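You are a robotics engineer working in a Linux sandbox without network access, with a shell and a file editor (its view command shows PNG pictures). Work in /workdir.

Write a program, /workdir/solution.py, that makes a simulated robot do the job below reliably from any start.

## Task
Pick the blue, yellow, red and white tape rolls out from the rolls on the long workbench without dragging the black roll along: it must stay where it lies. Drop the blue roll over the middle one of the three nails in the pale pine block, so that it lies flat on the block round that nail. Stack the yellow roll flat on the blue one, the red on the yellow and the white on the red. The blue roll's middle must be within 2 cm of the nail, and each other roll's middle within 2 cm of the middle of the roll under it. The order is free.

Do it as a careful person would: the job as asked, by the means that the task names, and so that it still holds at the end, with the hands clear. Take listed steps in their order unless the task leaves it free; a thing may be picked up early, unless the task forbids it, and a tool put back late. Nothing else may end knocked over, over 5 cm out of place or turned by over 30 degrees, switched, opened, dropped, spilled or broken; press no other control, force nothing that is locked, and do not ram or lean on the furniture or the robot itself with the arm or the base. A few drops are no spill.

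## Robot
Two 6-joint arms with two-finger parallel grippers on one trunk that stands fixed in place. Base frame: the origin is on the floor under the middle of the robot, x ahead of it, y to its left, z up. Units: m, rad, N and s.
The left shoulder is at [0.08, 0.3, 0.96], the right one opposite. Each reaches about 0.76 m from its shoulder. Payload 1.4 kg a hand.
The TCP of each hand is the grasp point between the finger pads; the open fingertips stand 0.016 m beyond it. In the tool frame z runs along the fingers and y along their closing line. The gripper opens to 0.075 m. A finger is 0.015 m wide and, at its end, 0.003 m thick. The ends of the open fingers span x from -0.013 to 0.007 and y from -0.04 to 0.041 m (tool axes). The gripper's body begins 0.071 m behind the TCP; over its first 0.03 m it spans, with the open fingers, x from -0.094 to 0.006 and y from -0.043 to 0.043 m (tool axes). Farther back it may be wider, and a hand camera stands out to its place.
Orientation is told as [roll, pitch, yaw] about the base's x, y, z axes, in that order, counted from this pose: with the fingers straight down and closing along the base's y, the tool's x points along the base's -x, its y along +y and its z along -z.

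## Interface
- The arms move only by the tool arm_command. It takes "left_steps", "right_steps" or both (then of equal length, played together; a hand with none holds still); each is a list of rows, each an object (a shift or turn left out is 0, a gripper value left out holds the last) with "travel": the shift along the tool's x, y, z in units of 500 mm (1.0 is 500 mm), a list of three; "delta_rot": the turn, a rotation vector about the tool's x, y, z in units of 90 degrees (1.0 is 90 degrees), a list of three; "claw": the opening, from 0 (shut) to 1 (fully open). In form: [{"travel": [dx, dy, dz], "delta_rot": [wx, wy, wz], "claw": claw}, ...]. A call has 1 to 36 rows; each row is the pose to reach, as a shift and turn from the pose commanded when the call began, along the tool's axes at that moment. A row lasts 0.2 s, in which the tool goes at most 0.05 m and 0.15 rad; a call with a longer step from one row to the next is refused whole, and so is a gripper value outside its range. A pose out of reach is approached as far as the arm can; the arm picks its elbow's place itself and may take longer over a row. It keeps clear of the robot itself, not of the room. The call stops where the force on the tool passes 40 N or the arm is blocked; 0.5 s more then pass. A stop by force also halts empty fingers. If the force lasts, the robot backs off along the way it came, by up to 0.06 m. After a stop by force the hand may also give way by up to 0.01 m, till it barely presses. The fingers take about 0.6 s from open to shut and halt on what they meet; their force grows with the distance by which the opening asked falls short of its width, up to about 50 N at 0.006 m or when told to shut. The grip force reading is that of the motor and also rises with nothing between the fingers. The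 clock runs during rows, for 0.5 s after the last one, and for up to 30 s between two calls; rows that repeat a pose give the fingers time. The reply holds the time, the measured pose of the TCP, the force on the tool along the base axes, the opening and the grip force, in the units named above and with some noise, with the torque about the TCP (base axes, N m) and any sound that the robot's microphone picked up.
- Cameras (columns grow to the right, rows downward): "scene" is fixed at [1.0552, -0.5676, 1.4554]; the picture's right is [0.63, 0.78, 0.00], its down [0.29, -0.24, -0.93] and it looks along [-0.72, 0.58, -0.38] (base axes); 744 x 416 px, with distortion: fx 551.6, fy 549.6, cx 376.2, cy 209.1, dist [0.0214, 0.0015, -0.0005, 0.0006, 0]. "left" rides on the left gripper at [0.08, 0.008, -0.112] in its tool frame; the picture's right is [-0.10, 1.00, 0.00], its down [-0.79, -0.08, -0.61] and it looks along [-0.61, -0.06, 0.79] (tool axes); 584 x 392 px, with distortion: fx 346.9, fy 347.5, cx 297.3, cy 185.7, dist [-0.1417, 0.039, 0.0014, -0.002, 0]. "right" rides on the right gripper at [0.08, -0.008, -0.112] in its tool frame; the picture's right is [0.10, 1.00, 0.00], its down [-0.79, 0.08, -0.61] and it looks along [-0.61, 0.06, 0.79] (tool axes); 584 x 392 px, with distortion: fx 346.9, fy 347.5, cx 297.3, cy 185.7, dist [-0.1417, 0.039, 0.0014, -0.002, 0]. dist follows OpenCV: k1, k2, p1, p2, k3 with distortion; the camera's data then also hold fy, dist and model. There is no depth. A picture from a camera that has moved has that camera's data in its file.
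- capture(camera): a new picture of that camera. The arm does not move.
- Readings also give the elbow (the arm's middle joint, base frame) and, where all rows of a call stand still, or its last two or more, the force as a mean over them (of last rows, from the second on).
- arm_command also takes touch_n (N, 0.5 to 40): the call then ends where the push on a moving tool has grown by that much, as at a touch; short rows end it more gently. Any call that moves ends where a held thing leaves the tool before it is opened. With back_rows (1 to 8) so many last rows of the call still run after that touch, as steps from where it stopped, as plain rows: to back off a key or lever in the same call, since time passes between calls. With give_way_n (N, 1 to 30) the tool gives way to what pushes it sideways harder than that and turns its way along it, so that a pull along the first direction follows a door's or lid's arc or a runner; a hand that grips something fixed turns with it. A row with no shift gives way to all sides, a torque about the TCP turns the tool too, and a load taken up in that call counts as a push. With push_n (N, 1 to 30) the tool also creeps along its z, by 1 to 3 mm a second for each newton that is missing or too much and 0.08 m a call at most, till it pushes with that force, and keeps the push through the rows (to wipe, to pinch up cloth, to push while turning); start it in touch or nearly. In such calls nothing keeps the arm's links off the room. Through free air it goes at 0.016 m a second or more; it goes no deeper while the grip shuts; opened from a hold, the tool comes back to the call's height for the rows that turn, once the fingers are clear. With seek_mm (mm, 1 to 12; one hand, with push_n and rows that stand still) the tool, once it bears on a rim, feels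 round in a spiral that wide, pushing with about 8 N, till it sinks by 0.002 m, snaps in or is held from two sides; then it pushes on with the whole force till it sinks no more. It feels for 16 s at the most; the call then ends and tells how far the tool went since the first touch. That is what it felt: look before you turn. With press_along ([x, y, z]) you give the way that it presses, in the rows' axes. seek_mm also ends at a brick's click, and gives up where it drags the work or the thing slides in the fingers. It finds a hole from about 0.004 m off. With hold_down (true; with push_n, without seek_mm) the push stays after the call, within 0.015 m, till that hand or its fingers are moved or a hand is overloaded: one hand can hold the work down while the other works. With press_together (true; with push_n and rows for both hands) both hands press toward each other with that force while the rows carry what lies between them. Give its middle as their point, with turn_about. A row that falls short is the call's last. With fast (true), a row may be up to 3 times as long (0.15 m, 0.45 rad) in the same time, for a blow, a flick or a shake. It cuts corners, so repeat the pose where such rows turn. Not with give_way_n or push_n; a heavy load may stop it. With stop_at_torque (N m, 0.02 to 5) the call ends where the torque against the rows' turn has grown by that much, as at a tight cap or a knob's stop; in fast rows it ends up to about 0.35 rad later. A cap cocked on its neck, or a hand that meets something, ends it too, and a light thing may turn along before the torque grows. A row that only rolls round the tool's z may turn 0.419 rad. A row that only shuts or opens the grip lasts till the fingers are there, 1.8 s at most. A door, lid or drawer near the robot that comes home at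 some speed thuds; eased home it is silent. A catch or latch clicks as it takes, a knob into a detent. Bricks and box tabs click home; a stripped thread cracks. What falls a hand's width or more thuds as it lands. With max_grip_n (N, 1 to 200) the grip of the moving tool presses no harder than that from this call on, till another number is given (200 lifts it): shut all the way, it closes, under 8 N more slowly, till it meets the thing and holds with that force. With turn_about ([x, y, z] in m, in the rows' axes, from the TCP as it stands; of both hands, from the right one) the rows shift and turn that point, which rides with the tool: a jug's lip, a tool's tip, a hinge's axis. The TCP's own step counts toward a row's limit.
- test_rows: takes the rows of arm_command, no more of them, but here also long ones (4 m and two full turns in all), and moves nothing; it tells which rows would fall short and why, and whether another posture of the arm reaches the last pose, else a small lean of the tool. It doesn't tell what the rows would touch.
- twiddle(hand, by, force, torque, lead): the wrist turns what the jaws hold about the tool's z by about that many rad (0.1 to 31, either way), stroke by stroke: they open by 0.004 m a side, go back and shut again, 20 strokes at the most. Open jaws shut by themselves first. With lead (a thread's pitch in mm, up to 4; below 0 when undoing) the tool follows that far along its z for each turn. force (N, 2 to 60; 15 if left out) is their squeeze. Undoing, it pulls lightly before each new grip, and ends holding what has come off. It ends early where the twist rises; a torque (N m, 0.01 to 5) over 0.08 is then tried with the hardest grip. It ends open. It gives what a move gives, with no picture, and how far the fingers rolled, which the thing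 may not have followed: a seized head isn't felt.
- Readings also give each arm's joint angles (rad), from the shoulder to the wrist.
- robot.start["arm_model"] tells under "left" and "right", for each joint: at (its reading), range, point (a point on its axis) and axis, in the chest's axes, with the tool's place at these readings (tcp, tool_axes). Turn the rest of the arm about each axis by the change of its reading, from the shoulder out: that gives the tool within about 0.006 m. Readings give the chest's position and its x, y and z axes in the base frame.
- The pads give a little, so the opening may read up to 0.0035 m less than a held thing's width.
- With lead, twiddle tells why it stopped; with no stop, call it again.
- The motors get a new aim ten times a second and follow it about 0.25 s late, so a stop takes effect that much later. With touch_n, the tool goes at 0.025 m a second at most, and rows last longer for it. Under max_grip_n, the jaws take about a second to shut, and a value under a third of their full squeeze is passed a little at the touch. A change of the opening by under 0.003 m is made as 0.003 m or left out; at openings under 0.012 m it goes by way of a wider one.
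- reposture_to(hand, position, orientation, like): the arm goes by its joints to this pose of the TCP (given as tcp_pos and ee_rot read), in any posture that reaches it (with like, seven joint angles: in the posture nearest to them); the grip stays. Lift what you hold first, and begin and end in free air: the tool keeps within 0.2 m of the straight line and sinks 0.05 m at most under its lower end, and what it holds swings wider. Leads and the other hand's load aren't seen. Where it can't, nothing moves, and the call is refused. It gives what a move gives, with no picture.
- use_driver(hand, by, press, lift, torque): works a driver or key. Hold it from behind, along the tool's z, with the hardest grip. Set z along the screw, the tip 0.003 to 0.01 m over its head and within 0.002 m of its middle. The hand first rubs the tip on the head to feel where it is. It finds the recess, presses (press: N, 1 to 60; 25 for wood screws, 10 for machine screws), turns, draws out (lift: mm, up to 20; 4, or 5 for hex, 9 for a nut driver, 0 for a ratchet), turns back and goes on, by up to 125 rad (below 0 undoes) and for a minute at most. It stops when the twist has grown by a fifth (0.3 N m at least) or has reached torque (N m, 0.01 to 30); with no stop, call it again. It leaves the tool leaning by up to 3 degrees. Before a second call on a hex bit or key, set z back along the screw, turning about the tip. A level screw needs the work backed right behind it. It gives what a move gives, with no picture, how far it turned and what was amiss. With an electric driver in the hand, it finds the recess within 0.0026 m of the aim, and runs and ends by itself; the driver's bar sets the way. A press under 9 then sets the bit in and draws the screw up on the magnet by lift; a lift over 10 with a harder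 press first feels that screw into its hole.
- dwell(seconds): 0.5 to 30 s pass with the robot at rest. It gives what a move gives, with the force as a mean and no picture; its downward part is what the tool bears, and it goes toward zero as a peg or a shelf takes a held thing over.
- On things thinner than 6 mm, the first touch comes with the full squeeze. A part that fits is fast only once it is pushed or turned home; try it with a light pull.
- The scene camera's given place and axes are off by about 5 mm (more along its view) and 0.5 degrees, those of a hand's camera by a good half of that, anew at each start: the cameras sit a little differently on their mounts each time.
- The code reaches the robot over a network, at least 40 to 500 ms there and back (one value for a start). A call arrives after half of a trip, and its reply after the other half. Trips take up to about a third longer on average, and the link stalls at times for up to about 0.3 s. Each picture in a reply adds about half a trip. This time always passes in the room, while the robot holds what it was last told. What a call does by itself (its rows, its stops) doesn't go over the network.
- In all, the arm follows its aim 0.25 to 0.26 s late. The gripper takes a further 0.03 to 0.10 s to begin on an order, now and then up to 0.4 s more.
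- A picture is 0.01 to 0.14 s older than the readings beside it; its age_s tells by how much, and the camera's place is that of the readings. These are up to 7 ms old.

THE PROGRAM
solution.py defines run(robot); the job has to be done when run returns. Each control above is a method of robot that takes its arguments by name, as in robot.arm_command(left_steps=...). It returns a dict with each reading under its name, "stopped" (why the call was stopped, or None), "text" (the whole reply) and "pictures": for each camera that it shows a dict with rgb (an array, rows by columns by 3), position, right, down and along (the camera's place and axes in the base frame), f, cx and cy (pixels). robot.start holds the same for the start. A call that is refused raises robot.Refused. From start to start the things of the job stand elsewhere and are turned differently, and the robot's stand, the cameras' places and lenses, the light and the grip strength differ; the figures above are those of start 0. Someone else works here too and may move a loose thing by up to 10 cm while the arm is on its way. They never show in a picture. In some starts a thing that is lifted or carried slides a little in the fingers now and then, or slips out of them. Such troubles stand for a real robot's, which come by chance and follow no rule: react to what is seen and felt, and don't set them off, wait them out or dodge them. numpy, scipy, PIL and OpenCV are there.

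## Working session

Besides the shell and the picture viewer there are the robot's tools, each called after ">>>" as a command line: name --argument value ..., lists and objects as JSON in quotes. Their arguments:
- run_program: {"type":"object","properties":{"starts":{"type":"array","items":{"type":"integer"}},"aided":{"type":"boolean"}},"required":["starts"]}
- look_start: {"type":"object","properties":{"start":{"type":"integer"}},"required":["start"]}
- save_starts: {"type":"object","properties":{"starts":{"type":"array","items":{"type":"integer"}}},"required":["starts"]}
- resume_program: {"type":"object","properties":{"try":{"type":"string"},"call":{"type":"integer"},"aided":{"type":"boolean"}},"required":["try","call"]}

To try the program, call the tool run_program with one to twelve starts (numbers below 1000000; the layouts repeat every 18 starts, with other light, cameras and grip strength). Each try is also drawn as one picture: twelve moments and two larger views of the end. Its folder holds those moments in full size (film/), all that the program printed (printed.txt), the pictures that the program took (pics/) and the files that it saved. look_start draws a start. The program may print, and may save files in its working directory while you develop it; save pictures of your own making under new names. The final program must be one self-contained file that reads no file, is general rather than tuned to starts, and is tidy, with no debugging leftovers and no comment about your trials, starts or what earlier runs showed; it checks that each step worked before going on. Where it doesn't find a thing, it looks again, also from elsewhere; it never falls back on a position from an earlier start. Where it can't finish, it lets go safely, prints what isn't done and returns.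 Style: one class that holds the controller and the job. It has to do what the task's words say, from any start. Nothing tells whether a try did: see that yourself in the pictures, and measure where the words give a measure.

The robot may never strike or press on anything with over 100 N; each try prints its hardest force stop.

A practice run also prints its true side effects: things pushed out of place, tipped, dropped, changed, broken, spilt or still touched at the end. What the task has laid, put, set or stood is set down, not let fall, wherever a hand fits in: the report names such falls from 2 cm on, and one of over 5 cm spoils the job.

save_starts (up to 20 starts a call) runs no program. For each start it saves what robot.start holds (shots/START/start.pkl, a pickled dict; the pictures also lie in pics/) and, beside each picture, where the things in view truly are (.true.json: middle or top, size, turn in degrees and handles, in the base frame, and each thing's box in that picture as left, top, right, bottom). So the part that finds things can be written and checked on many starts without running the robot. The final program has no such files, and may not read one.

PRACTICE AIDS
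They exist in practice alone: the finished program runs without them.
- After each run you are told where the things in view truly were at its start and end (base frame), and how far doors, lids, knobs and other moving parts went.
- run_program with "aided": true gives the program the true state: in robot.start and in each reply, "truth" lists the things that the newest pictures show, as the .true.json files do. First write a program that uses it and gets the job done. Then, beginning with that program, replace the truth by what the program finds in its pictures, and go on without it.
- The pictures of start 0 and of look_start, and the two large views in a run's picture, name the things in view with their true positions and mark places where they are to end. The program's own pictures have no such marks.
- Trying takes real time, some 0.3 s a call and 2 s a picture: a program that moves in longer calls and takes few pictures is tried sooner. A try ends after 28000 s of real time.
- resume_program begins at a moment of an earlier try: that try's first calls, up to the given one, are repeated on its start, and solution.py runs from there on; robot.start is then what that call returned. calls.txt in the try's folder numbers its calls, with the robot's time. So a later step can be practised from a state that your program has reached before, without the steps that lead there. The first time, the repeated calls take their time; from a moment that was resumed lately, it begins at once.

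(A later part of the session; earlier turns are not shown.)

```bash
cd /workdir; cat src/d_motion.py
```

```text
    # ------------------------------------------------------------------------------ moving

    def true_pose(self, hand):
        """Where the tool truly is: its reading, corrected by what its camera has seen."""
        (given_eye, given_axes), (eye, eye_axes), error = self.given_mount[hand], self.mount[hand], self.thing(hand)
        place, axes = self.read_pose(hand)
        true_axes = axes @ given_axes @ turn(error[:3]) @ eye_axes.T
        return place + axes @ given_eye + error[3:] - true_axes @ eye, true_axes

    def as_read(self, hand, places, axes):
        """The readings at which the tool truly has these poses."""
        (given_eye, given_axes), (eye, eye_axes), error = self.given_mount[hand], self.mount[hand], self.thing(hand)
        read_axes = axes @ eye_axes @ turn(error[:3]).T @ given_axes.T
        return places + axes @ eye - error[3:] - read_axes @ given_eye, read_axes

    def slack(self, hand, places, axes):
        return reach_slack(self.base[hand], *self.as_read(hand, places, axes))

    def azimuth(self, hand, place):
        return np.arctan2(place[1] - self.base[hand][1], place[0] - self.base[hand][0])

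    def move(self, hand, poses, step=0.035, fine=False):
        """Leads the tool through these true poses.  A fine move allows for how far it trails its aim."""
        aims, shift, twist = [self.aim[hand]], np.zeros(3), np.eye(3)
        if fine and np.linalg.norm(self.trail(hand)) < 0.025:
            shift, twist = self.trail(hand), aims[0][1] @ self.read_pose(hand)[1].T
        for pose in poses:
            (start, start_axes), (place, axes) = aims[-1], self.as_read(hand, *pose)
            way, spin = place + shift - start, turn_vector(twist @ axes @ start_axes.T)
            count = 1 + int(max(np.linalg.norm(way) / step, np.linalg.norm(spin) / 0.12))
            aims += [(start + way * k / count, turn(spin * k / count) @ start_axes) for k in range(1, count + 1)]
        for first in range(1, len(aims), 36):
            origin, frame = self.aim[hand]
            part = aims[first:first + 36]
            rows = [{"travel": ((place - origin) @ frame / 0.5).tolist(),
                     "delta_rot": (turn_vector(frame.T @ axes) / (np.pi / 2)).tolist()} for place, axes in part]
            self.command(hand, rows, part[-1])
        if (np.abs(self.trail(hand) - UP * USUAL_SAG) > USUAL_TRAIL).any():
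            self.nudge(hand, -self.trail(hand))
            self.distrust_block()
            raise Setback(f"something holds the {hand} hand back")

    def command(self, hand, rows, aim, **options):
        self.reading = self.robot.arm_command(**{hand + "_steps": rows}, **options)
        stop = self.reading["stopped"]
        if not stop and "out of reach" in self.reading["text"]:
            self.reading, stop = self.robot.dwell(seconds=2), "out of reach"
        self.aim[hand] = self.read_pose(hand) if stop else aim
        if stop:
            raise Setback(f"the {hand} arm was stopped: {stop}")

    def trail(self, hand):
        """The way from the tool's reading to its aim."""
        return self.aim[hand][0] - self.read_pose(hand)[0]

    def set_claw(self, hand, *claws, **options):
        self.command(hand, [{"claw": claw} for claw in claws], self.aim[hand], **options)

    def nudge(self, hand, shift):
        place, axes = self.aim[hand]
        shares = np.linspace(0, 1, 2 + int(np.linalg.norm(shift) / 0.025))[1:]
        rows = [{"travel": (share * shift @ axes / 0.5).tolist()} for share in shares]
        self.command(hand, rows, (place + shift, axes))

    def miss(self, hand, place):
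        return place - self.true_pose(hand)[0]

    def settle(self, hand, place, axes, within):
        """Makes up for the joints' friction till the tool is at the place; tells whether it had to move.

        The tolerances count ahead, sideways and up.
        """
        frame, trail = turn(UP * np.arctan2(axes[1, 2], axes[0, 2])), self.trail(hand)
        for count in range(5):
            miss = self.miss(hand, place) @ frame
            if (np.abs(miss) < within).all():
                break
            shift = np.clip(miss * [0.7, 1, 0.8], -0.01, 0.01) * (np.abs(miss) > np.multiply(within, [1, 0.4, 0.6]))
            self.nudge(hand, frame @ shift)
            if (np.abs((self.trail(hand) - trail) @ frame) > FRICTION_PLAY).any():
                self.nudge(hand, trail - self.trail(hand))
                raise Setback(f"something is in the way of the {hand} hand")
        return count > 0

    def touch_down(self, hand, place):
        """Lowers the tool to a place, and leaves it bearing on nothing; returns the height that it stays above."""
        trail = self.trail(hand)
        for _ in range(5):
            miss = self.miss(hand, place)
            self.note("gap", np.round(miss * 1000, 1))
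            if miss[2] > -0.002:
                break
            aside = 0.7 * miss[:2] * (np.linalg.norm(miss[:2]) > 0.003 and miss[2] < -0.004)
            self.nudge(hand, np.r_[np.clip(aside, -0.004, 0.004), max(miss[2], -0.005)])
        gap, pressed = -self.miss(hand, place)[2], (trail - self.trail(hand))[2]
        if pressed > 0.008:
            self.nudge(hand, UP * (pressed - 0.004))
        return gap

    def obstacles(self, *without):
        """What a hand keeps clear of; for a block that has gone astray, that is all the room in which it may lie."""
        return self.things(*without) | {"zone": self.thing(name) for name in self.unproven & {"block"}}

    def travel(self, hand, place, axes):
        """Goes to a true pose along a way that rises and draws back as far as needed to keep clear."""
        start, start_axes = self.true_pose(hand)
        spin = turn_vector(axes @ start_axes.T)
        shares = np.linspace(0, 1, 2 + int(max(np.linalg.norm(place - start) / 0.02, np.linalg.norm(spin) / 0.1)))
        line = (start + np.outer(shares, place - start))[:, None, None]
        detours = np.arange(10)[:, None] * 0.016
        places = line + detours[:, None] * UP + detours * unit((self.base[hand] - line) * [1, 1, 0])
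        frames = np.broadcast_to((turn(np.outer(shares, spin)) @ start_axes)[:, None, None], places.shape + (3,))
        held = self.held if self.held and self.held.hand == hand else None
        shape = np.r_[HAND_SHAPE, roll_shape(held.name, held.offset, held.axis)] if held else HAND_SHAPE
        room = clearances(shape, places, frames, self.obstacles(held and held.name)).min(-1)
        slack = np.minimum(self.slack(hand, places, frames), np.linalg.norm((places - self.base[hand])[..., :2], axis=-1) - 0.24)
        lack = np.maximum(0.022 - room, 0) + np.maximum(0.012 - slack, 0)
        if held:
            lack += np.maximum(self.edge[0] + self.edge[1] * places[..., 1] + 0.05 - places[..., 0], 0) / 3
        way = cheapest_way(places, 1 + (lack / 0.005) ** 2 + 500 * ((room < 0.001) | (slack < 0)))
        places, frames = places.reshape(-1, 3)[way], frames.reshape(-1, 3, 3)[way]
        self.note("travel", hand, len(way), "room %.3f slack %.3f" % (room.ravel()[way][1:-1].min(initial=1), slack.ravel()[way].min()))
        self.move(hand, list(zip(places[1:], frames[1:])))

    def park_pose(self, hand):
        return self.base[hand] + [0.32, 0, 0.15], lean_axes(0, 0.5)

    def unfold(self):
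        """Raises both hands from before the bench to above it."""
        for hand in HANDS:
            self.move(hand, [(self.base[hand] + [0.26, 0, 0.03], lean_axes(0, 0.17)),
                             (self.base[hand] + [0.28, 0, 0.13], lean_axes(0, 0.38)), self.park_pose(hand)], 0.045)
        return True

    def take_hand(self, hand):
        """Parks the other hand if it is out."""
        if self.active not in (None, hand):
            self.travel(self.active, *self.park_pose(self.active))
        self.active = hand

    def view_pose(self, hand, target, distance, swerve=0.0):
        """The nearest and most upright clear pose from which the hand's camera has the target in view."""
        leans, distances = grid(LEANS, distance + np.arange(12) * 0.025).T
        axes = lean_axes(self.azimuth(hand, target) + swerve + 0 * leans, leans)
        places = target - np.einsum("nij,nj->ni", axes, np.outer(distances, SIGHT_LINE) + self.mount[hand][0])
        room = clearances(HAND_SHAPE, places, axes, self.obstacles()).min(-1)
        lack = np.maximum(0.04 - room, 0) + np.maximum(0.012 - self.slack(hand, places, axes), 0)
        best = np.argmin(100 * lack + distances + 0.25 * leans)
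        return places[best], axes[best]

    def look_at(self, hand, target, distance, seek=(), swerve=0.0):
        self.take_hand(hand)
        self.travel(hand, *self.view_pose(hand, target, distance, swerve))
        return self.look(hand, seek)
```

```bash
cd /workdir; cat src/e_job.py
```

```text
    def viewpoints(self, missing):
        """Ever more places to look from for the missing things: hand, target and distance."""
        for distance in (0.3, 0.38):
            for name in [name for name in THINGS if name in missing & self.known]:
                target = np.r_[self.thing(name)[:2], min(self.thing(name)[2], BENCH_Z + 0.08)]
                for hand in sorted(HANDS, key=lambda h: np.linalg.norm(target - self.base[h]) - 0.1 * (h == self.active)):
                    if name in missing:
                        yield hand, target, distance
            self.take_hand(None)
            targets = self.scene_hints(missing) + [self.thing(name)[:3] for name in missing & self.known & {"block"}]
            for target in targets + [np.array([self.edge[0] + 0.1, y, BENCH_Z]) for y in (0.1, -0.1, 0.3, -0.3)]:
                for hand in HANDS:
                    if np.linalg.norm(target - self.base[hand]) < 0.8:
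                        yield hand, target, distance

    def find(self, names):
        """Looks till all these things have been seen afresh; a roll that stays hidden is left for later."""
        missing = set(names)
        for hand, target, distance in self.viewpoints(missing):
            missing -= self.look_at(hand, target, distance, missing)
            if not missing:
                return
        if "block" in missing:
            raise Impasse("the block can't be found")
        self.known -= missing & set(ORDER)
        self.doubted -= missing

    def study(self, name):
        """Looks closely at a roll with each hand that is near enough."""
        for hand in HANDS:
            if np.linalg.norm(self.thing(name)[:3] - self.base[hand]) < 0.8:
                self.look_at(hand, self.thing(name)[:3], 0.22, {name})
        self.studied = True

    def survey(self):
        """Finds the bench's edge and all things, and learns each hand's pose error on the way."""
        hints = self.scene_hints(("block",) + ORDER[:3])
        places = hints[:1] + [self.thing("block")[:3]] * ("block" in self.known)
        middle = np.mean(places, 0) if places else np.array([0.58, 0, 0])
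        seen = set()
        for hand in HANDS:
            seen |= self.look_at(hand, np.array([min(middle[0], 0.6) - 0.03, middle[1], BENCH_Z + 0.02]), 0.38, set(THINGS) - seen)
            self.measure_edge()
            if seen - {"block"}:
                heap = np.mean([self.thing(name)[:3] for name in seen - {"block"}], 0)
                seen |= self.look_at(hand, heap, 0.28, set(THINGS) - seen)
                self.measure_edge()
        self.doubted = set(THINGS) - seen
        return True

    # ------------------------------------------------------------------------------ planning

    def ease(self, hand, places, axes, obstacles, rise):
        """How well (1: with room to spare, 0: just) the hand can grip or let go at these poses."""
        room = [(clearances(HAND_SHAPE, places - back * axes[..., 2], axes, obstacles) / HAND_SHAPE[:, 4]).min(-1)
                for back in (0, 0.025, 0.055, STAND_OFF)]
        slack = [self.slack(hand, places + UP * up, axes) / 0.022 for up in (0, rise)]
        sight = 0.5 + 0.5 * ramp((places + axes @ self.mount[hand][0])[..., 2] - BENCH_Z, -0.005, 0.01)
        return np.minimum.reduce(room + slack + [sight])

    def grips(self, roll, obstacles, rise=LIFT):
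        """For each hand and lean, the ease of the best grip of a roll that lies so, and its heading."""
        leans, swerves = np.meshgrid(LEANS, SWERVES, indexing="ij")
        eases, headings = [], []
        for hand in HANDS:
            heading = self.azimuth(hand, roll) + swerves
            ease = self.ease(hand, *grip_poses(roll, heading, leans), obstacles, rise) - 0.1 * np.abs(swerves)
            eases.append(ease.max(1))
            headings.append(heading[0, ease.argmax(1)])
        return np.array(eases), np.array(headings)

    def seat(self, name):
        """Where a roll of the stack belongs, and how far above that it has to pass to get there."""
        level = ORDER.index(name)
        nail = nail_feet(self.thing("block"))[1]
        under = self.thing(ORDER[level - 1]) if level and self.in_place(ORDER[level - 1]) else None
        middle = nail + UP * (level + 0.5) * ROLL_H if under is None else under[:3] + UP * ROLL_H
        return np.r_[middle, 0, 0], max(NAIL_H - level * ROLL_H, 0) + 0.012

    def in_place(self, name):
        """Whether this roll, and each one under it, lies flat where it belongs."""
        level, roll = ORDER.index(name), self.thing(name)
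        if name not in self.known or self.holds(name) or (level and not self.in_place(ORDER[level - 1])):
            return False
        off = roll - self.seat(name)[0]
        return np.linalg.norm(off[:2]) < 0.013 and abs(off[2]) < 0.006 and np.linalg.norm(off[3:]) < 0.12

    def free_spots(self, name, spread):
        """Places on the bench, near its edge and near this roll, with nothing else close by."""
        xs, ys = grid([0.06, 0.09], self.thing(name)[1] + span(spread, 0.03)).T
        spots = np.c_[self.edge[0] + self.edge[1] * ys + xs, ys, np.full(len(ys), BENCH_Z + ROLL_H / 2), 0 * ys, 0 * ys]
        rooms = [distance_to(spots[:, :3], *item) for item in self.obstacles(name).items() if item[0] != "bench"]
        return spots[np.min(rooms, 0) >= RADIUS[name] + 0.02]

    def plan(self, name, aside=False):
        """The best next transfer of a roll: onto the stack if that is easy, else to a spot from where it is."""
        obstacles = self.things(name)
        picks, headings = self.grips(self.thing(name), obstacles)
        picks -= 0.1 * np.abs(LEANS - 0.75)
        for earlier in self.attempts:
            if earlier.name == name:
                picks[HANDS.index(earlier.hand)] -= 0.1 * ramp(np.abs(LEANS - earlier.lean), 0.15, 0)
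        seat, rise = self.seat(name)
        puts = self.grips(seat, obstacles, rise)[0]

        def transfer(ends, spot, later):
            costs = risk(picks) + risk(ends)
            i, j = np.unravel_index(costs.argmin(), costs.shape)
            return SimpleNamespace(name=name, hand=HANDS[i], lean=LEANS[j], heading=headings[i, j], spot=spot,
                                   ease=min(picks[i, j], ends[i, j]), cost=costs[i, j] + later)

        options = [] if aside else [transfer(puts, None, 0)]
        if aside or options[0].cost > risk(picks.max()) + RELAY_COST:
            for spot in self.free_spots(name, 0.27):
                there = self.grips(spot, obstacles)[0]
                detour = RELAY_COST + 0.2 * np.linalg.norm(spot[:3] - self.thing(name)[:3])
                options.append(transfer(there, spot, detour + (risk(there) + risk(puts)).min()))
        if not options:
            raise Impasse(f"there is no free spot for the {name} roll")
        return min(options, key=lambda option: option.cost)

    def covering(self, name):
        """The rolls that lie on this one, the highest first."""
        roll = self.thing(name)
        above = [other for other in RADIUS if other in self.known and self.thing(other)[2] > roll[2] + ROLL_H / 2
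                 and np.linalg.norm(self.thing(other)[:2] - roll[:2]) < RADIUS[name] + RADIUS[other] - 0.003]
        return sorted(above, key=lambda other: -self.thing(other)[2])

    def next_plan(self, name):
        """The transfer that brings this roll nearer to its seat; that may be one of a roll in its way."""
        if self.covering(name):
            return self.plan(self.covering(name)[0], aside=True)
        plan = self.plan(name)
        if plan.ease < 0.45:
            best = self.grips(self.thing(name), self.things(name))[0].max()
            for other in ORDER[ORDER.index(name) + 1:]:
                if self.grips(self.thing(name), self.things(name, other))[0].max() > best + 0.2:
                    plan = max(plan, self.plan(other, aside=True), key=lambda option: option.ease)
        return plan

    # ------------------------------------------------------------------------------ handling

    def pick(self, plan):
        name, hand = plan.name, plan.hand
        planned = self.things()
        self.attempts.append(plan)
        self.take_hand(hand)

        def grip_pose(back):
            place, axes = grip_poses(self.thing(name), plan.heading, plan.lean)
            return place - back * axes[:, 2], axes

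        def check():
            self.drift(name, [0.002] * 3 + [0, 0])
            if name not in self.look(hand) and self.visible_share(self.view, name) > 0.35:
                self.doubted.add(name)
                raise Setback(f"the {name} roll isn't where it was")
            for other in planned.keys() - {"bench"}:
                gone = other in self.doubted - {"block"} and len(self.attempts) < 3
                if gone or np.linalg.norm(self.thing(other)[:3] - planned[other][:3]) > 0.012:
                    raise Setback(f"the {other} one has moved")

        self.travel(hand, *grip_pose(STAND_OFF))
        self.check_block()
        check()
        self.move(hand, [grip_pose(0.058)], 0.012, fine=True)
        check()
        self.move(hand, [grip_pose(0.03)], 0.008, fine=True)
        self.settle(hand, *grip_pose(0.03), [0.006, 0.0012, 0.004])
        check()
        self.move(hand, [grip_pose(-0.001)], 0.006, fine=True)
        self.settle(hand, *grip_pose(0), GRIP_TOLERANCE)
        for _ in range(3):
            check()
            self.note("miss", np.round(self.miss(hand, grip_pose(0)[0]) * 1000, 1))
            if not self.settle(hand, *grip_pose(0), 1.3 * GRIP_TOLERANCE):
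                break
        with suppress(Setback):
            self.set_claw(hand, 0, 0, max_grip_n=6)
        self.set_claw(hand, 0, max_grip_n=200)
        if not 0.8 < self.reading[hand + "_opening"] / (2 * RADIUS[name]) < 1.12:
            raise Setback(f"the fingers missed the {name} roll")
        place, axes = self.true_pose(hand)
        roll = self.thing(name)
        self.held = SimpleNamespace(name=name, hand=hand, spot=plan.spot, origin=roll * [1, 1, 1, 0, 0], setbacks=0,
                                    offset=(roll[:3] - place) @ axes * [1, 0, 1], axis=roll_axis(roll) @ axes)
        self.move(hand, [(place + UP * (LIFT + 0.003), axes)], 0.006, fine=True)
        self.check_hold()

    def check_hold(self):
        """Looks at the held roll, and at the roll that it is to lie on."""
        held = self.held
        missed = {name for name in set(RADIUS) - self.look(held.hand) if self.visible_share(self.view, name) > 0.35}
        if held.name in missed and held.setbacks < 3:
            raise Setback(f"the {held.name} roll doesn't sit in the fingers as it did")
        for under in ORDER[:ORDER.index(held.name)][-1:] * (held.spot is None):
            if (under in missed and self.alarms < 2) or not self.in_place(under):
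                self.alarms += 1
                self.doubted.add(under)
                self.distrust_block()
                raise Setback(f"the {under} roll isn't where it was")

    def goal(self, spot):
        """Where the held roll is to lie, on a spot or else on the stack, and how high it has to pass."""
        return self.seat(self.held.name) if spot is None else (spot, LIFT)

    def put_poses(self, spot, headings, above):
        """Tool poses that have the held roll flat and this far above its goal."""
        axis = self.held.axis
        ahead = unit(np.array([0, 0, 1]) - axis * axis[2])
        axes = turn(np.multiply.outer(headings, UP)) @ np.array([ahead, np.cross(axis, ahead), axis])
        return self.goal(spot)[0][:3] + UP * above - axes @ self.held.offset, axes

    def put_ease(self, spot):
        """The ease of the best way to lay the held roll at its goal, and the heading for it."""
        hand, (place, rise) = self.held.hand, self.goal(spot)
        headings = self.azimuth(hand, place) + SWERVES
        eases = self.ease(hand, *self.put_poses(spot, headings, 0), self.obstacles(self.held.name), rise) - 0.1 * np.abs(SWERVES)
        return eases.max(), headings[eases.argmax()]

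    def spare_spot(self):
        """A near spot, free or where it came from, on which the held roll can be set down."""
        place = self.true_pose(self.held.hand)[0]
        spots = np.r_[self.free_spots(self.held.name, 0.45), [self.held.origin]]
        eases = np.array([self.put_ease(spot)[0] for spot in spots])
        if eases.max() < -0.3:
            raise Impasse(f"there is no spot to set the {self.held.name} roll down on")
        return spots[np.argmin(risk(eases) + np.linalg.norm(spots[:, :3] - place, axis=1))]

    def put_down(self):
        held, hand = self.held, self.held.hand
        if self.put_ease(held.spot)[0] < 0.05:
            held.spot = self.spare_spot()
        ease, heading = self.put_ease(held.spot)
        rise = self.goal(held.spot)[1]
        self.note("put ease %.2f" % ease, held.spot)

        def pose(above):
            return self.put_poses(held.spot, heading, above)

        self.travel(hand, *pose(rise + 0.004))
        self.check_block()
        for _ in range(3):
            self.check_hold()
            if not self.settle(hand, *pose(rise), [0.004, 0.004, 0.009]):
                break
        self.move(hand, [pose(0.007)], 0.006, fine=True)
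        self.check_hold()
        self.settle(hand, *pose(0.007), [0.003, 0.003, 0.009])
        if self.touch_down(hand, pose(0)[0]) > 0.008 and held.setbacks < 3:
            raise Setback(f"the {held.name} roll doesn't come down on its place")
        self.attempts = []
        self.let_go(hand)

    def let_go(self, hand):
        """Opens the fingers and draws them back the way they point."""
        place, axes = self.true_pose(hand)
        if self.held:
            self.put(self.held.name, place + axes @ self.held.offset)
            self.doubted |= {self.held.name} | set(THINGS) - self.known
        self.held, self.studied = None, False
        self.set_claw(hand, 1, 1)
        self.move(hand, [(place + UP * 0.003, axes), (place - 0.06 * axes[:, 2] + UP * 0.006, axes)], 0.01, fine=True)
        self.look(hand)

    def recover(self):
        """Brings the working hand into the clear after a setback, and decides where a held roll goes now."""
        hand, held = self.active, self.held
        if hand is None:
            return
        if held:
            held.setbacks += 1
            self.set_claw(hand, 0, 0)
        if held is None or self.reading[hand + "_opening"] < RADIUS[held.name]:
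            self.let_go(hand)
            return
        place, axes = self.true_pose(hand)
        self.move(hand, [(place + UP * 0.012 - 0.006 * axes[:, 2], axes)], 0.01, fine=True)
        under = ORDER[:ORDER.index(held.name)]
        stack_sound = not self.doubted & {"block", *under} and all(map(self.in_place, under))
        if held.setbacks > 2 or (held.spot is None and not stack_sound):
            held.spot = self.spare_spot()

    # ------------------------------------------------------------------------------ the job

    def step(self):
        """Does the next thing that is needed; tells whether the job was found done."""
        if self.held:
            self.put_down()
        elif self.doubted:
            self.find(self.doubted)
        elif not self.in_place(ORDER[-1]):
            name = next(name for name in ORDER if not self.in_place(name))
            if name not in self.known:
                raise Impasse(f"the {name} roll can't be found")
            plan = self.next_plan(name)
            self.note("plan", plan.name, plan.hand, np.round(np.degrees([plan.lean, plan.heading])), plan.spot, round(plan.ease, 2), round(plan.cost, 2))
            if plan.ease < 0.3 and not self.studied:
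                self.study(name)
            elif plan.ease < 0.05:
                raise Impasse(f"no hand has the room and the reach to move the {name} roll")
            else:
                self.pick(plan)
        else:
            self.find(THINGS)
            self.take_hand(None)
            return self.in_place(ORDER[-1])
        return False

    def wind_up(self):
        """Sets down what is held and parks the hand; tells whether that is done."""
        if self.held:
            self.held.spot = self.spare_spot()
            self.put_down()
        self.take_hand(None)
        return True

    def persist(self, step, tries):
        """Repeats a step till it reports success, and recovers from each setback on the way."""
        trouble = False
        for _ in range(tries):
            try:
                if trouble:
                    trouble = False
                    self.recover()
                if step():
                    return
            except (Setback, self.robot.Refused) as setback:
                print("Setback:", setback)
                self.note("SETBACK", setback)
                trouble = True
        raise Impasse("there were too many setbacks")

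    def work(self):
        try:
            self.persist(self.unfold, 3)
            self.persist(self.survey, 3)
            self.persist(self.step, 45)
            print("Done: the four rolls are stacked round the middle nail.")
        except Impasse as impasse:
            undone = [name for name in ORDER if "block" not in self.known or not self.in_place(name)]
            print(f"Not done, as {impasse}.  Rolls not in their place: {', '.join(undone) or 'none known'}.")
            with suppress(Impasse):
                self.persist(self.wind_up, 4)


def run(robot):
    TapeStacker(robot).work()
```

```bash
cd /workdir; cat src/c_sight.py; cat faults_mix.py; cat dev_tail.py; cat build.sh
```

```text
# ---------------------------------------------------------------------------------- the robot and its job

class TapeStacker:
    def __init__(self, robot):
        self.robot = robot
        self.reading = robot.start
        self.base, self.aim, self.given_mount, self.mount, self.mount_views = {}, {}, {}, {}, {}
        self.state, self.cov = np.zeros(STATE_SIZE), np.eye(STATE_SIZE)
        for hand in HANDS:
            joints = robot.start["arm_model"][hand]["point"]
            self.base[hand] = np.r_[joints[0][:2], joints[1][2]] + robot.start["chest position"]
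            place, axes = self.aim[hand] = self.read_pose(hand)
            view = make_view(robot.start["pictures"][hand])
            self.given_mount[hand] = self.mount[hand] = (axes.T @ (view.eye - place), axes.T @ view.axes)
            self.mount_views[hand] = []
            self.loosen(hand, [0.04] * 3 + [0.007] * 3)
        self.loosen("scene", [0.009] * 3 + [0.008] * 3)
        self.known, self.doubted, self.unproven = set(), set(), set()
        self.last_view, self.wood = {}, {}
        self.edge, self.edge_lines = np.array([0.42, 0.0]), []
        self.held = self.active = self.view = None
        self.attempts, self.alarms, self.studied = [], 0, False

    def read_pose(self, hand):
        axes = Rotation.from_euler("xyz", self.reading[hand + "_ee_rot"]).as_matrix() @ TOOL_DOWN
        return np.array(self.reading[hand + "_tcp_pos"], float), axes

    # ------------------------------------------------------------------------------ the filter

    def thing(self, name):
        return self.state[SLOT[name]].copy()

    def things(self, *without):
        """The bench and all that is known to be on it."""
        return {"bench": self.edge} | {name: self.thing(name) for name in THINGS if name in self.known - set(without)}

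    def loosen(self, name, sigmas):
        """Forgets what the filter has learnt about one camera or thing."""
        self.cov[SLOT[name], :] = self.cov[:, SLOT[name]] = 0
        self.cov[SLOT[name], SLOT[name]] = np.diag(np.square(sigmas))

    def drift(self, name, sigmas):
        self.cov[SLOT[name], SLOT[name]] += np.diag(np.square(sigmas))

    def put(self, name, pose, tilt=0.004):
        """Enters a thing afresh at about this pose."""
        if name == "block":
            self.state[SLOT[name]] = [pose[0], pose[1], BENCH_Z + BLOCK[2] / 2, pose[3]]
            self.loosen(name, [0.03, 0.03, 0.0005, 0.1])
        else:
            self.state[SLOT[name]] = np.r_[pose, 0, 0][:5]
            self.loosen(name, [0.03] * 3 + [tilt] * 2)
        self.known.add(name)

    def keep_above_bench(self, name):
        """Corrects the filter where it has a roll sunk into the bench."""
        roll, z = self.thing(name), SLOT[name].start + 2
        depth = resting_height(name, roll_axis(roll)) - roll[2]
        if depth > 0.001:
            gain = self.cov[z] / (self.cov[z, z] + 0.001 ** 2)
            self.state += gain * depth
            self.cov -= np.outer(gain, self.cov[z])

    def aim_view(self, view, camera):
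        error = self.thing(camera)
        view.axes, view.eye = view.read_axes @ turn(error[:3]), view.read_eye + error[3:]

    def middle_jacobian(self, view, camera, name):
        """How the place where a thing's middle seems to be depends on the state."""
        thing = self.thing(name)
        return state_jacobian(view, camera, name, thing, np.tile(thing[:3], (3, 1)), np.eye(3))

    def fit(self, view, camera, name, middle):
        """One filter update from the contour of a thing seen about here; returns how well it fits."""
        prior, information = self.state.copy(), np.linalg.inv(self.cov)
        ray = middle - view.eye
        distance = np.linalg.norm(ray)
        noise = (0.0015 + 0.004 * distance) ** 2 * np.eye(3) + 0.04 ** 2 * np.outer(ray, ray)
        jacobian = self.middle_jacobian(view, camera, name)
        self.state += self.cov @ jacobian.T @ np.linalg.solve(jacobian @ self.cov @ jacobian.T + noise, middle - prior[SLOT[name]][:3])
        zoom = np.clip(0.15 / distance, 1, 2.5)
        for reach in (9, 7, 5, 4, 3, 2.5, 2, 2):
            self.aim_view(view, camera)
            things = self.things()
            points, normals, found, weights = match_contour(view, name, things, reach, zoom)
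            weights = weights / (1 + (found / max(0.35 * reach, 0.8)) ** 2)
            jacobian = state_jacobian(view, camera, name, things[name], points, pixel_gradient(view, points, normals) / zoom)
            matrix = information + jacobian.T * weights @ jacobian / 4
            self.state += np.linalg.solve(matrix, information @ (prior - self.state) + jacobian.T @ (weights * found) / 4)
        self.cov = np.linalg.inv(matrix)
        if name in RADIUS and not self.holds(name):
            self.keep_above_bench(name)
        self.aim_view(view, camera)
        return weights.sum() / max(len(weights), 20)

    # ------------------------------------------------------------------------------ seeing

    def take_view(self, camera):
        view = make_view(self.robot.capture(camera=camera)["pictures"][camera])
        if camera in HANDS:
            opening = self.reading[camera + "_opening"]
            if opening > FULL_OPEN - 0.001 and len(self.mount_views[camera]) < 3:
                mount, quality = fit_mount(self.mount_views[camera] + [view], self.given_mount[camera])
                if quality > 0.55:
                    self.mount[camera] = mount
                    self.mount_views[camera].append(view)
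            view.hand = hand_mask(view, self.mount[camera], opening, 2 if self.mount_views[camera] else 12)
            last_eye, last_axes = self.last_view.get(camera, (view.eye, view.axes))
            way = min(np.linalg.norm(view.eye - last_eye) / 0.12, 1.0)
            swing = min(np.linalg.norm(turn_vector(view.axes @ last_axes.T)), 1.2)
            self.drift(camera, DRIFT @ [1, way, swing])
            self.last_view[camera] = view.eye, view.axes
        self.aim_view(view, camera)
        tint, count = bench_tint(view)
        if camera not in self.wood or (count > 400 and view.eye[2] > BENCH_Z + 0.08):
            self.wood[camera] = tint
        view.colours = colour_maps(view, self.wood[camera])
        return view

    def visible_share(self, view, name):
        """The share of a known thing's outline that this view should show."""
        if name not in self.known:
            return 0.0
        points = outline(name, self.thing(name), view.eye)
        shown = in_sight(view, project(view, points)) & ~hidden(points, view.eye, name, self.things())
        return shown.sum() / max(len(points), 1)

    def telling(self, view, name, wide):
        """Whether the view shows enough of a thing that is found afresh to tell it from clutter.

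        After a wide search that takes a roll which is clear of the fingers and isn't seen edge on.
        """
        thing, share = self.thing(name), self.visible_share(view, name)
        if name == "block":
            return share > 0.6 and block_score(view, thing) > 1
        framed = in_sight(view, project(view, outline(name, thing, view.eye))).mean()
        steep = abs(unit(view.eye - thing[:3]) @ roll_axis(thing))
        return share > 0.35 and (not wide or (framed > 0.75 and steep > 0.18))

    def align(self, view, camera, names):
        """Corrects the camera by the one image shift that suits the outlines of all these things best."""
        offsets, shifts = span(36, 0.5), grid(span(24, 1), span(24, 1))
        points, normals, weights, strength = (np.concatenate(column) for column in zip(
            *[contour_profiles(view, name, self.things(), offsets, 1) for name in names]))
        if len(points) < 20:
            return
        middle = np.tile(points.mean(0), (2, 1))
        jacobian = np.zeros((2, STATE_SIZE))
        jacobian[:, SLOT[camera]] = camera_jacobian(view, middle, pixel_gradient(view, middle, np.eye(2)))
        spread = jacobian @ self.cov @ jacobian.T + 4 * np.eye(2)
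        strength = cv2.blur(cv2.dilate(np.minimum(strength, 1).astype(np.float32), np.ones((1, 3), np.uint8)), (5, 1))
        index = np.round(2 * normals @ shifts.T).astype(int) + len(offsets) // 2
        scores = weights @ np.take_along_axis(strength, index, 1) - 1.5 * (shifts @ np.linalg.inv(spread) * shifts).sum(1)
        self.state += self.cov @ jacobian.T @ np.linalg.solve(spread, shifts[scores.argmax()])
        self.aim_view(view, camera)

    def spot(self, view, camera, name, scope):
        """Searches the view for a thing; returns its likely poses, each with a score.

        The scope is "unmoved", "expected", "nearby", "anywhere" on the bench, there and "tilted",
        or "slid" in the fingers.
        """
        things = self.things()
        if scope == "unmoved":
            return [(things[name], 1)]
        if scope == "slid":
            place, axes = self.tool_in(view, camera)
            offsets = self.held.offset * [1, 0, 1] + grid(span(0.024, 0.003), [0], span(0.024, 0.003))
            tilts = turn(np.outer(span(0.7, 0.1), axes[:, 1]))
            return search_tilted_roll(view, name, place + offsets @ axes.T, tilts @ axes @ self.held.axis, things)
        if scope == "tilted":
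            tilts = grid(span(1.5, 0.25), span(1.5, 0.25), [0])
            axes = turn(tilts[np.linalg.norm(tilts, axis=1) < 1.65]) @ UP
            offsets = grid(span(0.012, 0.006), span(0.012, 0.006), span(0.048, 0.008))
            return [pair for pose, _ in self.spot(view, camera, name, "anywhere")[:2] for pair in search_tilted_roll(
                view, name, pose[:3] + offsets @ np.r_[view.axes.T[:2], [unit(pose[:3] - view.eye)]], axes, things)]
        rough = self.cov[SLOT[camera], SLOT[camera]][0, 0] > 0.02 ** 2
        if scope == "anywhere":
            guess, spread = np.array([0.64, 0.03, 0, 0]), np.array([0.22, 0.52, 0.024 * rough])
        else:
            jacobian = self.middle_jacobian(view, camera, name)
            guess, spread = things[name][:4], 3 * np.sqrt(np.diag(jacobian @ self.cov @ jacobian.T))
            spread = np.clip(spread, [0.04, 0.04, 0.006] if scope == "nearby" else 0.006, 0.05)
        if name == "block":
            guess[2] = BENCH_Z + BLOCK[2] / 2
            return [search_block(view, guess, np.r_[spread, np.pi / 2 if scope == "anywhere" else 0.05 + 0.1 * rough])]
        if scope != "anywhere":
            middles = guess[:3] + grid(*[span(s, 0.003 + s / 12) for s in spread])
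            return search_roll(view, name, middles, roll_axis(things[name]), things)
        heights = BENCH_Z + np.arange(0.004 - spread[2], 0.145, 0.006)
        middles = grid(guess[0] + span(spread[0], 0.006), guess[1] + span(spread[1], 0.006), heights)
        low = middles[:, 2] < BENCH_Z + 3 * ROLL_H + spread[2]
        over_block = np.linalg.norm(middles[:, :2] - self.thing("block")[:2], axis=1) < BLOCK[0] / 2 + 0.03
        return search_roll(view, name, middles[low | over_block], UP, things, 3)

    def observe(self, view, camera, name, seek):
        """Finds one thing in the view and updates the filter; tells whether it was found.

        A roll that a search of the whole bench turns up with a poor fit counts only once another view agrees.
        """
        share, is_roll, held = self.visible_share(view, name), name != "block", self.holds(name)
        unproven = name in self.unproven
        seek = seek and (share > 0.35 or unproven or name not in self.known - self.doubted)
        faint, fair, good = (0.4, 0.62, 0.7) if is_roll else (0.25, 0.4, 0.55)
        scopes = {"unmoved": share > 0.25, "expected": share > 0.25, "nearby": is_roll and not held and share > 0.4 and not unproven,
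                  "anywhere": seek, "tilted": is_roll and seek and name in self.known, "slid": held and share > 0.5}
        before = best = self.state, self.cov, self.known
        best_quality, best_scope = 0, None

        def go_back(to):
            self.state, self.cov, self.known = (part.copy() for part in to)
            self.aim_view(view, camera)

        for scope in filter(scopes.get, scopes):
            afresh, wide = scope not in ("unmoved", "expected"), scope in ("anywhere", "tilted")
            go_back(before)
            for pose, score in self.spot(view, camera, name, scope):
                self.sighted.setdefault(name, []).append([scope[0], round(score, 2), round(share, 2), pose, None])
                if score < ((0.22 if is_roll else 1) if afresh else 0.1 + 0.3 * share):
                    continue
                go_back(before)
                if afresh:
                    self.put(name, pose, 0.1 if held or np.linalg.norm(pose[3:]) > 0.1 else 0.004)
                quality = self.fit(view, camera, name, pose[:3])
                self.sighted[name][-1][-1] = quality
                if afresh:
                    sound = quality > max(fair, best_quality + 0.15 * (scope != best_scope))
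                    sound = sound and self.telling(view, name, wide)
                else:
                    sound = quality > max(fair if unproven else faint, best_quality + 0.04)
                    sound = sound and (is_roll or block_score(view, self.thing(name)) > (1 if unproven else share / 2))
                if sound:
                    best, best_quality, best_scope = (self.state, self.cov, self.known), quality, scope
            if best_quality > (good if scope == "unmoved" or seek else fair - 0.04):
                break
        go_back(best)
        if is_roll and best_scope in ("anywhere", "tilted") and best_quality < 0.82:
            self.unproven.add(name)
        elif best_scope:
            self.unproven.discard(name)
        return best_quality > 0 and name not in self.unproven

    def holds(self, name):
        return self.held is not None and self.held.name == name

    def tool_in(self, view, hand):
        axes = view.axes @ self.mount[hand][1].T
        return view.eye - axes @ self.mount[hand][0], axes

    def follow_held(self, view):
        """Enters the held roll where the hand has it."""
        place, axes = self.tool_in(view, self.held.hand)
        self.state[SLOT[self.held.name]] = np.r_[place + axes @ self.held.offset, tilt_of(axes @ self.held.axis)]
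        self.loosen(self.held.name, [0.002] * 3 + [0.015] * 2)

    def observe_held(self, view):
        """Updates where the roll sits between the fingers; tells whether it was seen there."""
        held = self.held
        self.follow_held(view)
        error, cov = self.thing(held.hand), self.cov.copy()
        self.loosen(held.hand, [1e-5] * 6)
        unmasked = SimpleNamespace(**{**vars(view), "hand": np.zeros_like(view.hand)})
        unmasked.colours = colour_maps(unmasked, self.wood[held.hand])
        found = self.observe(unmasked, held.hand, held.name, False)
        if found:
            place, axes = self.tool_in(view, held.hand)
            roll = self.thing(held.name)
            held.offset, held.axis = (roll[:3] - place) @ axes, roll_axis(roll) @ axes
        self.state[SLOT[held.hand]], self.cov = error, cov
        return found

    def look(self, camera, seek=()):
        """Takes a picture and updates all that it shows; things in seek are searched for anywhere."""
        view = self.view = self.take_view(camera)
        for name in self.known:
            self.drift(name, [0.0003, 0.0003, 0, 0.002] if name == "block" else [0.0003] * 3 + [0, 0])
        self.sighted = {}
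        in_hand = {self.held.name} if self.held and self.held.hand == camera else set()
        seen = in_hand if in_hand and self.observe_held(view) else set()
        shares = {name: self.visible_share(view, name) for name in THINGS if name not in in_hand}
        landmarks = [name for name in shares if shares[name] > 0.25 and name not in self.unproven]
        if landmarks:
            self.align(view, camera, landmarks)
        order = sorted(shares, key=lambda name: (name in self.unproven, -shares[name] / (1 + (name == "block"))))
        seen = seen | {name for name in order if self.observe(view, camera, name, name in seek)}
        if in_hand:
            self.follow_held(view)
        self.doubted = (self.doubted | {name for name in THINGS if self.visible_share(view, name) > 0.6}) - seen
        self.seen = seen
        self.looked(camera)
        return seen

    def distrust_block(self):
        """Takes it that the block may have been moved, with the rolls on it."""
        self.doubted |= {"block", *filter(self.in_place, ORDER)}
        self.unproven |= {"block"} & self.known

    def scene_hints(self, names):
        """Rough places of things from the fixed camera, which is too far off to rely on for the rolls."""
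        self.view = view = self.take_view("scene")
        self.sighted = {}
        if "block" in names and self.observe(view, "scene", "block", True):
            self.drift("block", [0.003, 0.003, 0, 0.01])
        self.seen = set()
        self.looked("scene")
        found = [pair for name in RADIUS if name in names for pair in self.spot(view, "scene", name, "anywhere")[:1]]
        return [pose[:3] for pose, score in sorted(found, key=lambda f: -f[1]) if score > 0.33]

    def check_block(self):
        """Makes sure with the fixed camera that the bare block lies where it did, and keeps that camera true to it."""
        if self.in_place(ORDER[0]):
            return
        view, block = self.take_view("scene"), self.thing("block")
        here, here_score = polish_block(view, block)
        there, score = search_block(view, block, [0.11, 0.11, 0, np.pi / 2])
        self.sighted = {"block": [["h", here_score, 0, here, 0], ["t", score, 0, there, 0]]}
        self.note("scene %.2f %.2f" % (here_score, score), np.round((here - block) * 1000), np.round((there - block) * 1000))
        if score > max(here_score + 0.25, 0.8) and np.linalg.norm(np.r_[there[:2] - block[:2], 0.1 * np.sin(there[3] - block[3])]) > 0.012:
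            self.put("block", there)
            self.doubted.add("block")
            raise Setback("the block has been moved")
        if here_score > 0.7:
            self.state[SLOT["scene"]][3:] += 0.7 * (block - here)[:3]

    def measure_edge(self):
        line, score = search_bench_edge(self.view)
        self.note("edge", line, round(score, 2))
        if score > 0.6:
            self.edge_lines.append(line)
            self.edge = np.median(self.edge_lines, 0)

    def note(self, *words):
        pass

    def looked(self, camera):
        pass
def FAULTS(rng):
    out = []
    for n in ORDER:
        k = rng.integers(4); a = rng.uniform(0, 7); r = rng.uniform(0.03, 0.1)
        if k == 0: out.append(('moved', n, int(rng.integers(1000))))
        if k >= 2: out.append(('block', n, float(round(r * np.cos(a) * .4, 3)), float(round(r * np.sin(a), 3))))
    return out


# ======================= development only
import copy, pickle, time, traceback
COL = {.072: 'blue', .068: 'yellow', .066: 'red', .061: 'white', .071: 'black'}
class Tap:
    def __init__(s, r):
        s.r = r; s.start = r.start; s.Refused = r.Refused; s.log = [dict(f='start', r=dict(r.start))]; s.T = {}; s.tr(r.start)
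    slip = None
    def fault(s, k):
        key = next(x for x in k if x.endswith('_steps')); rows = k[key]; j = max(1, int(round(s.slip * len(rows)))); s.slip = None
        s.r.arm_command(**{key: rows[:j]}); s.r.arm_command(**{key: [{'claw': 1}] * 2})
        r = dict(s.r.arm_command(**{key: [{'claw': 0}] * 2})); r['stopped'] = 'INJECTED slip'; return r
    def tr(s, r):
        for t in r.get('truth', []):
            if t['name'] == 'tape roll': s.T[COL.get(t['size'][1], '?')] = np.r_[t['centre'], t['yaw'], t['tilt']]
            if t['name'] == 'pine block': s.T['block'] = np.r_[t['centre'], t['yaw'], t['tilt']]
    def __getattr__(s, f):
        def call(**k):
            r = s.fault(k) if f == 'arm_command' and s.slip else getattr(s.r, f)(**k); s.log.append(dict(f=f, k=k, r=dict(r))); s.tr(r); return r
        return call
class Dev(TapeStacker):
    def note(s, *w): print('[%d]' % (len(s.robot.log) - 1), *w, file=s.out)
    def command(s, hand, rows, aim, **o):
        try: super().command(hand, rows, aim, **o)
        finally:
            r = s.reading; p, R = s.read_pose(hand)
            s.note('  cmd', hand[0], len(rows), 't%.0f' % r['time'], 'lag', np.round((p - aim[0]) * 1e3, 1), 'F', np.round(r[hand + '_wrist_force']), 'op', r[hand + '_opening'], r[hand + '_gripper_force'], 'tcp', np.round(s.true_pose(hand)[0], 4), r['stopped'] or '')
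    def travel(s, hand, *pose):
        if s.held and s.faults and s.faults[0][:2] == ('slip', s.held.name):
            s.robot.slip = s.faults.pop(0)[2]; print('INJECT slip', s.held.name, s.robot.slip)
        if s.held and s.faults and s.faults[0][:2] == ('slide', s.held.name):
            f = s.faults.pop(0); s.held.offset = s.held.offset + s.true_pose(hand)[1].T @ UP * f[2]; s.held.axis = turn([0, f[3], 0]) @ s.held.axis; print('INJECT', f)
        if s.held and s.faults and s.faults[0][:2] == ('block', s.held.name) and s.held.spot is None:
            f = s.faults.pop(0); print('INJECT', f)
            for n in ['block'] + [n for n in ORDER if s.in_place(n)]: s.state[SLOT[n]][:2] += f[2:4]
            pose = (pose[0] + np.r_[f[2:4], 0], pose[1])
        super().travel(hand, *pose)
    def next_plan(s, name):
        if s.faults and s.faults[0][:2] == ('moved', name):
            f = s.faults.pop(0); rng = np.random.default_rng(f[2])
            for _ in range(200):
                p = np.r_[s.thing(name)[:2] + rng.uniform(-.09, .09, 2), BENCH_Z + ROLL_H / 2]
                if s.edge[0] + .04 < p[0] < .65 and min(distance_to(p, *it) for it in s.things(name).items() if it[0] != 'bench') > RADIUS[name] + .01:
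                    print('INJECT moved', name, np.round(p - s.thing(name)[:3], 3)); s.state[SLOT[name]][:3] = p; break
        return super().next_plan(name)
    def look(s, camera, seek=()):
        snap = copy.deepcopy({k: v for k, v in s.__dict__.items() if k not in ('robot', 'view', 'out', 'mount_views', 'reading', 'sighted', 'seen')})
        seek = set(seek); r = super().look(camera, seek); snap['mount'] = dict(s.mount)
        s.robot.log[-1]['snap'] = (snap, camera, seek, dict(s.robot.T)); return r
    def check_block(s):
        if s.in_place('blue'): return
        snap = copy.deepcopy({k: v for k, v in s.__dict__.items() if k not in ('robot', 'view', 'out', 'mount_views', 'reading', 'sighted', 'seen')})
        try: super().check_block()
        finally: s.robot.log[-1]['snap'] = (snap, 'scene', {'block'}, dict(s.robot.T))
    def looked(s, c):
        T = s.robot.T
        s.robot.log[-1]['dbg'] = dict(things=s.things(), seen=s.seen, eye=s.view.eye, axes=s.view.axes, hand=np.packbits(s.view.hand))
        s.note('look', c[0], ' '.join(n[:3] + ('' if n in s.seen else '!') + ':' + ','.join(f"{x[0]}{x[1]*100:.0f}/{x[2]*100:.0f}/{(x[4] or 0)*100:.0f}" for x in X) for n, X in s.sighted.items()))
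        if T: s.note('   err', ' '.join(n[:3] + str(np.round((s.thing(n)[:3] - T[n][:3]) * 1e3).astype(int)) for n in THINGS if n in s.known and n in T), 'cam', np.round(np.degrees(s.thing(c)[:3]), 1), np.round(s.thing(c)[3:] * 1e3))
        if s.held: s.note('   held', np.round(s.held.offset * 1e3, 1), 'tilt', np.round(np.degrees(s.thing(s.held.name)[3:]), 1), 'true', T.get(s.held.name))
def run(robot):
    np.set_printoptions(suppress=True, linewidth=200)
    j = Dev(Tap(robot)); j.out = open('notes.txt', 'w'); t0 = time.process_time()
    rng = np.random.default_rng(int(np.asarray(robot.start['pictures']['left']['rgb'], np.int64).sum())); j.faults = FAULTS(rng)
    try: j.work()
    except Exception: traceback.print_exc(); traceback.print_exc(file=j.out)
    finally:
        j.out.close(); pickle.dump(j.robot.log, open('log.pkl', 'wb')); print('calls', len(j.robot.log), 'cpu %.0f' % (time.process_time() - t0))
#!/bin/sh
cd /workdir; cat src/*.py > solution.py; [ "$1" = dev ] && cat dev_tail.py faults_${2:-none}.py >> solution.py; python3 -m py_compile solution.py
```

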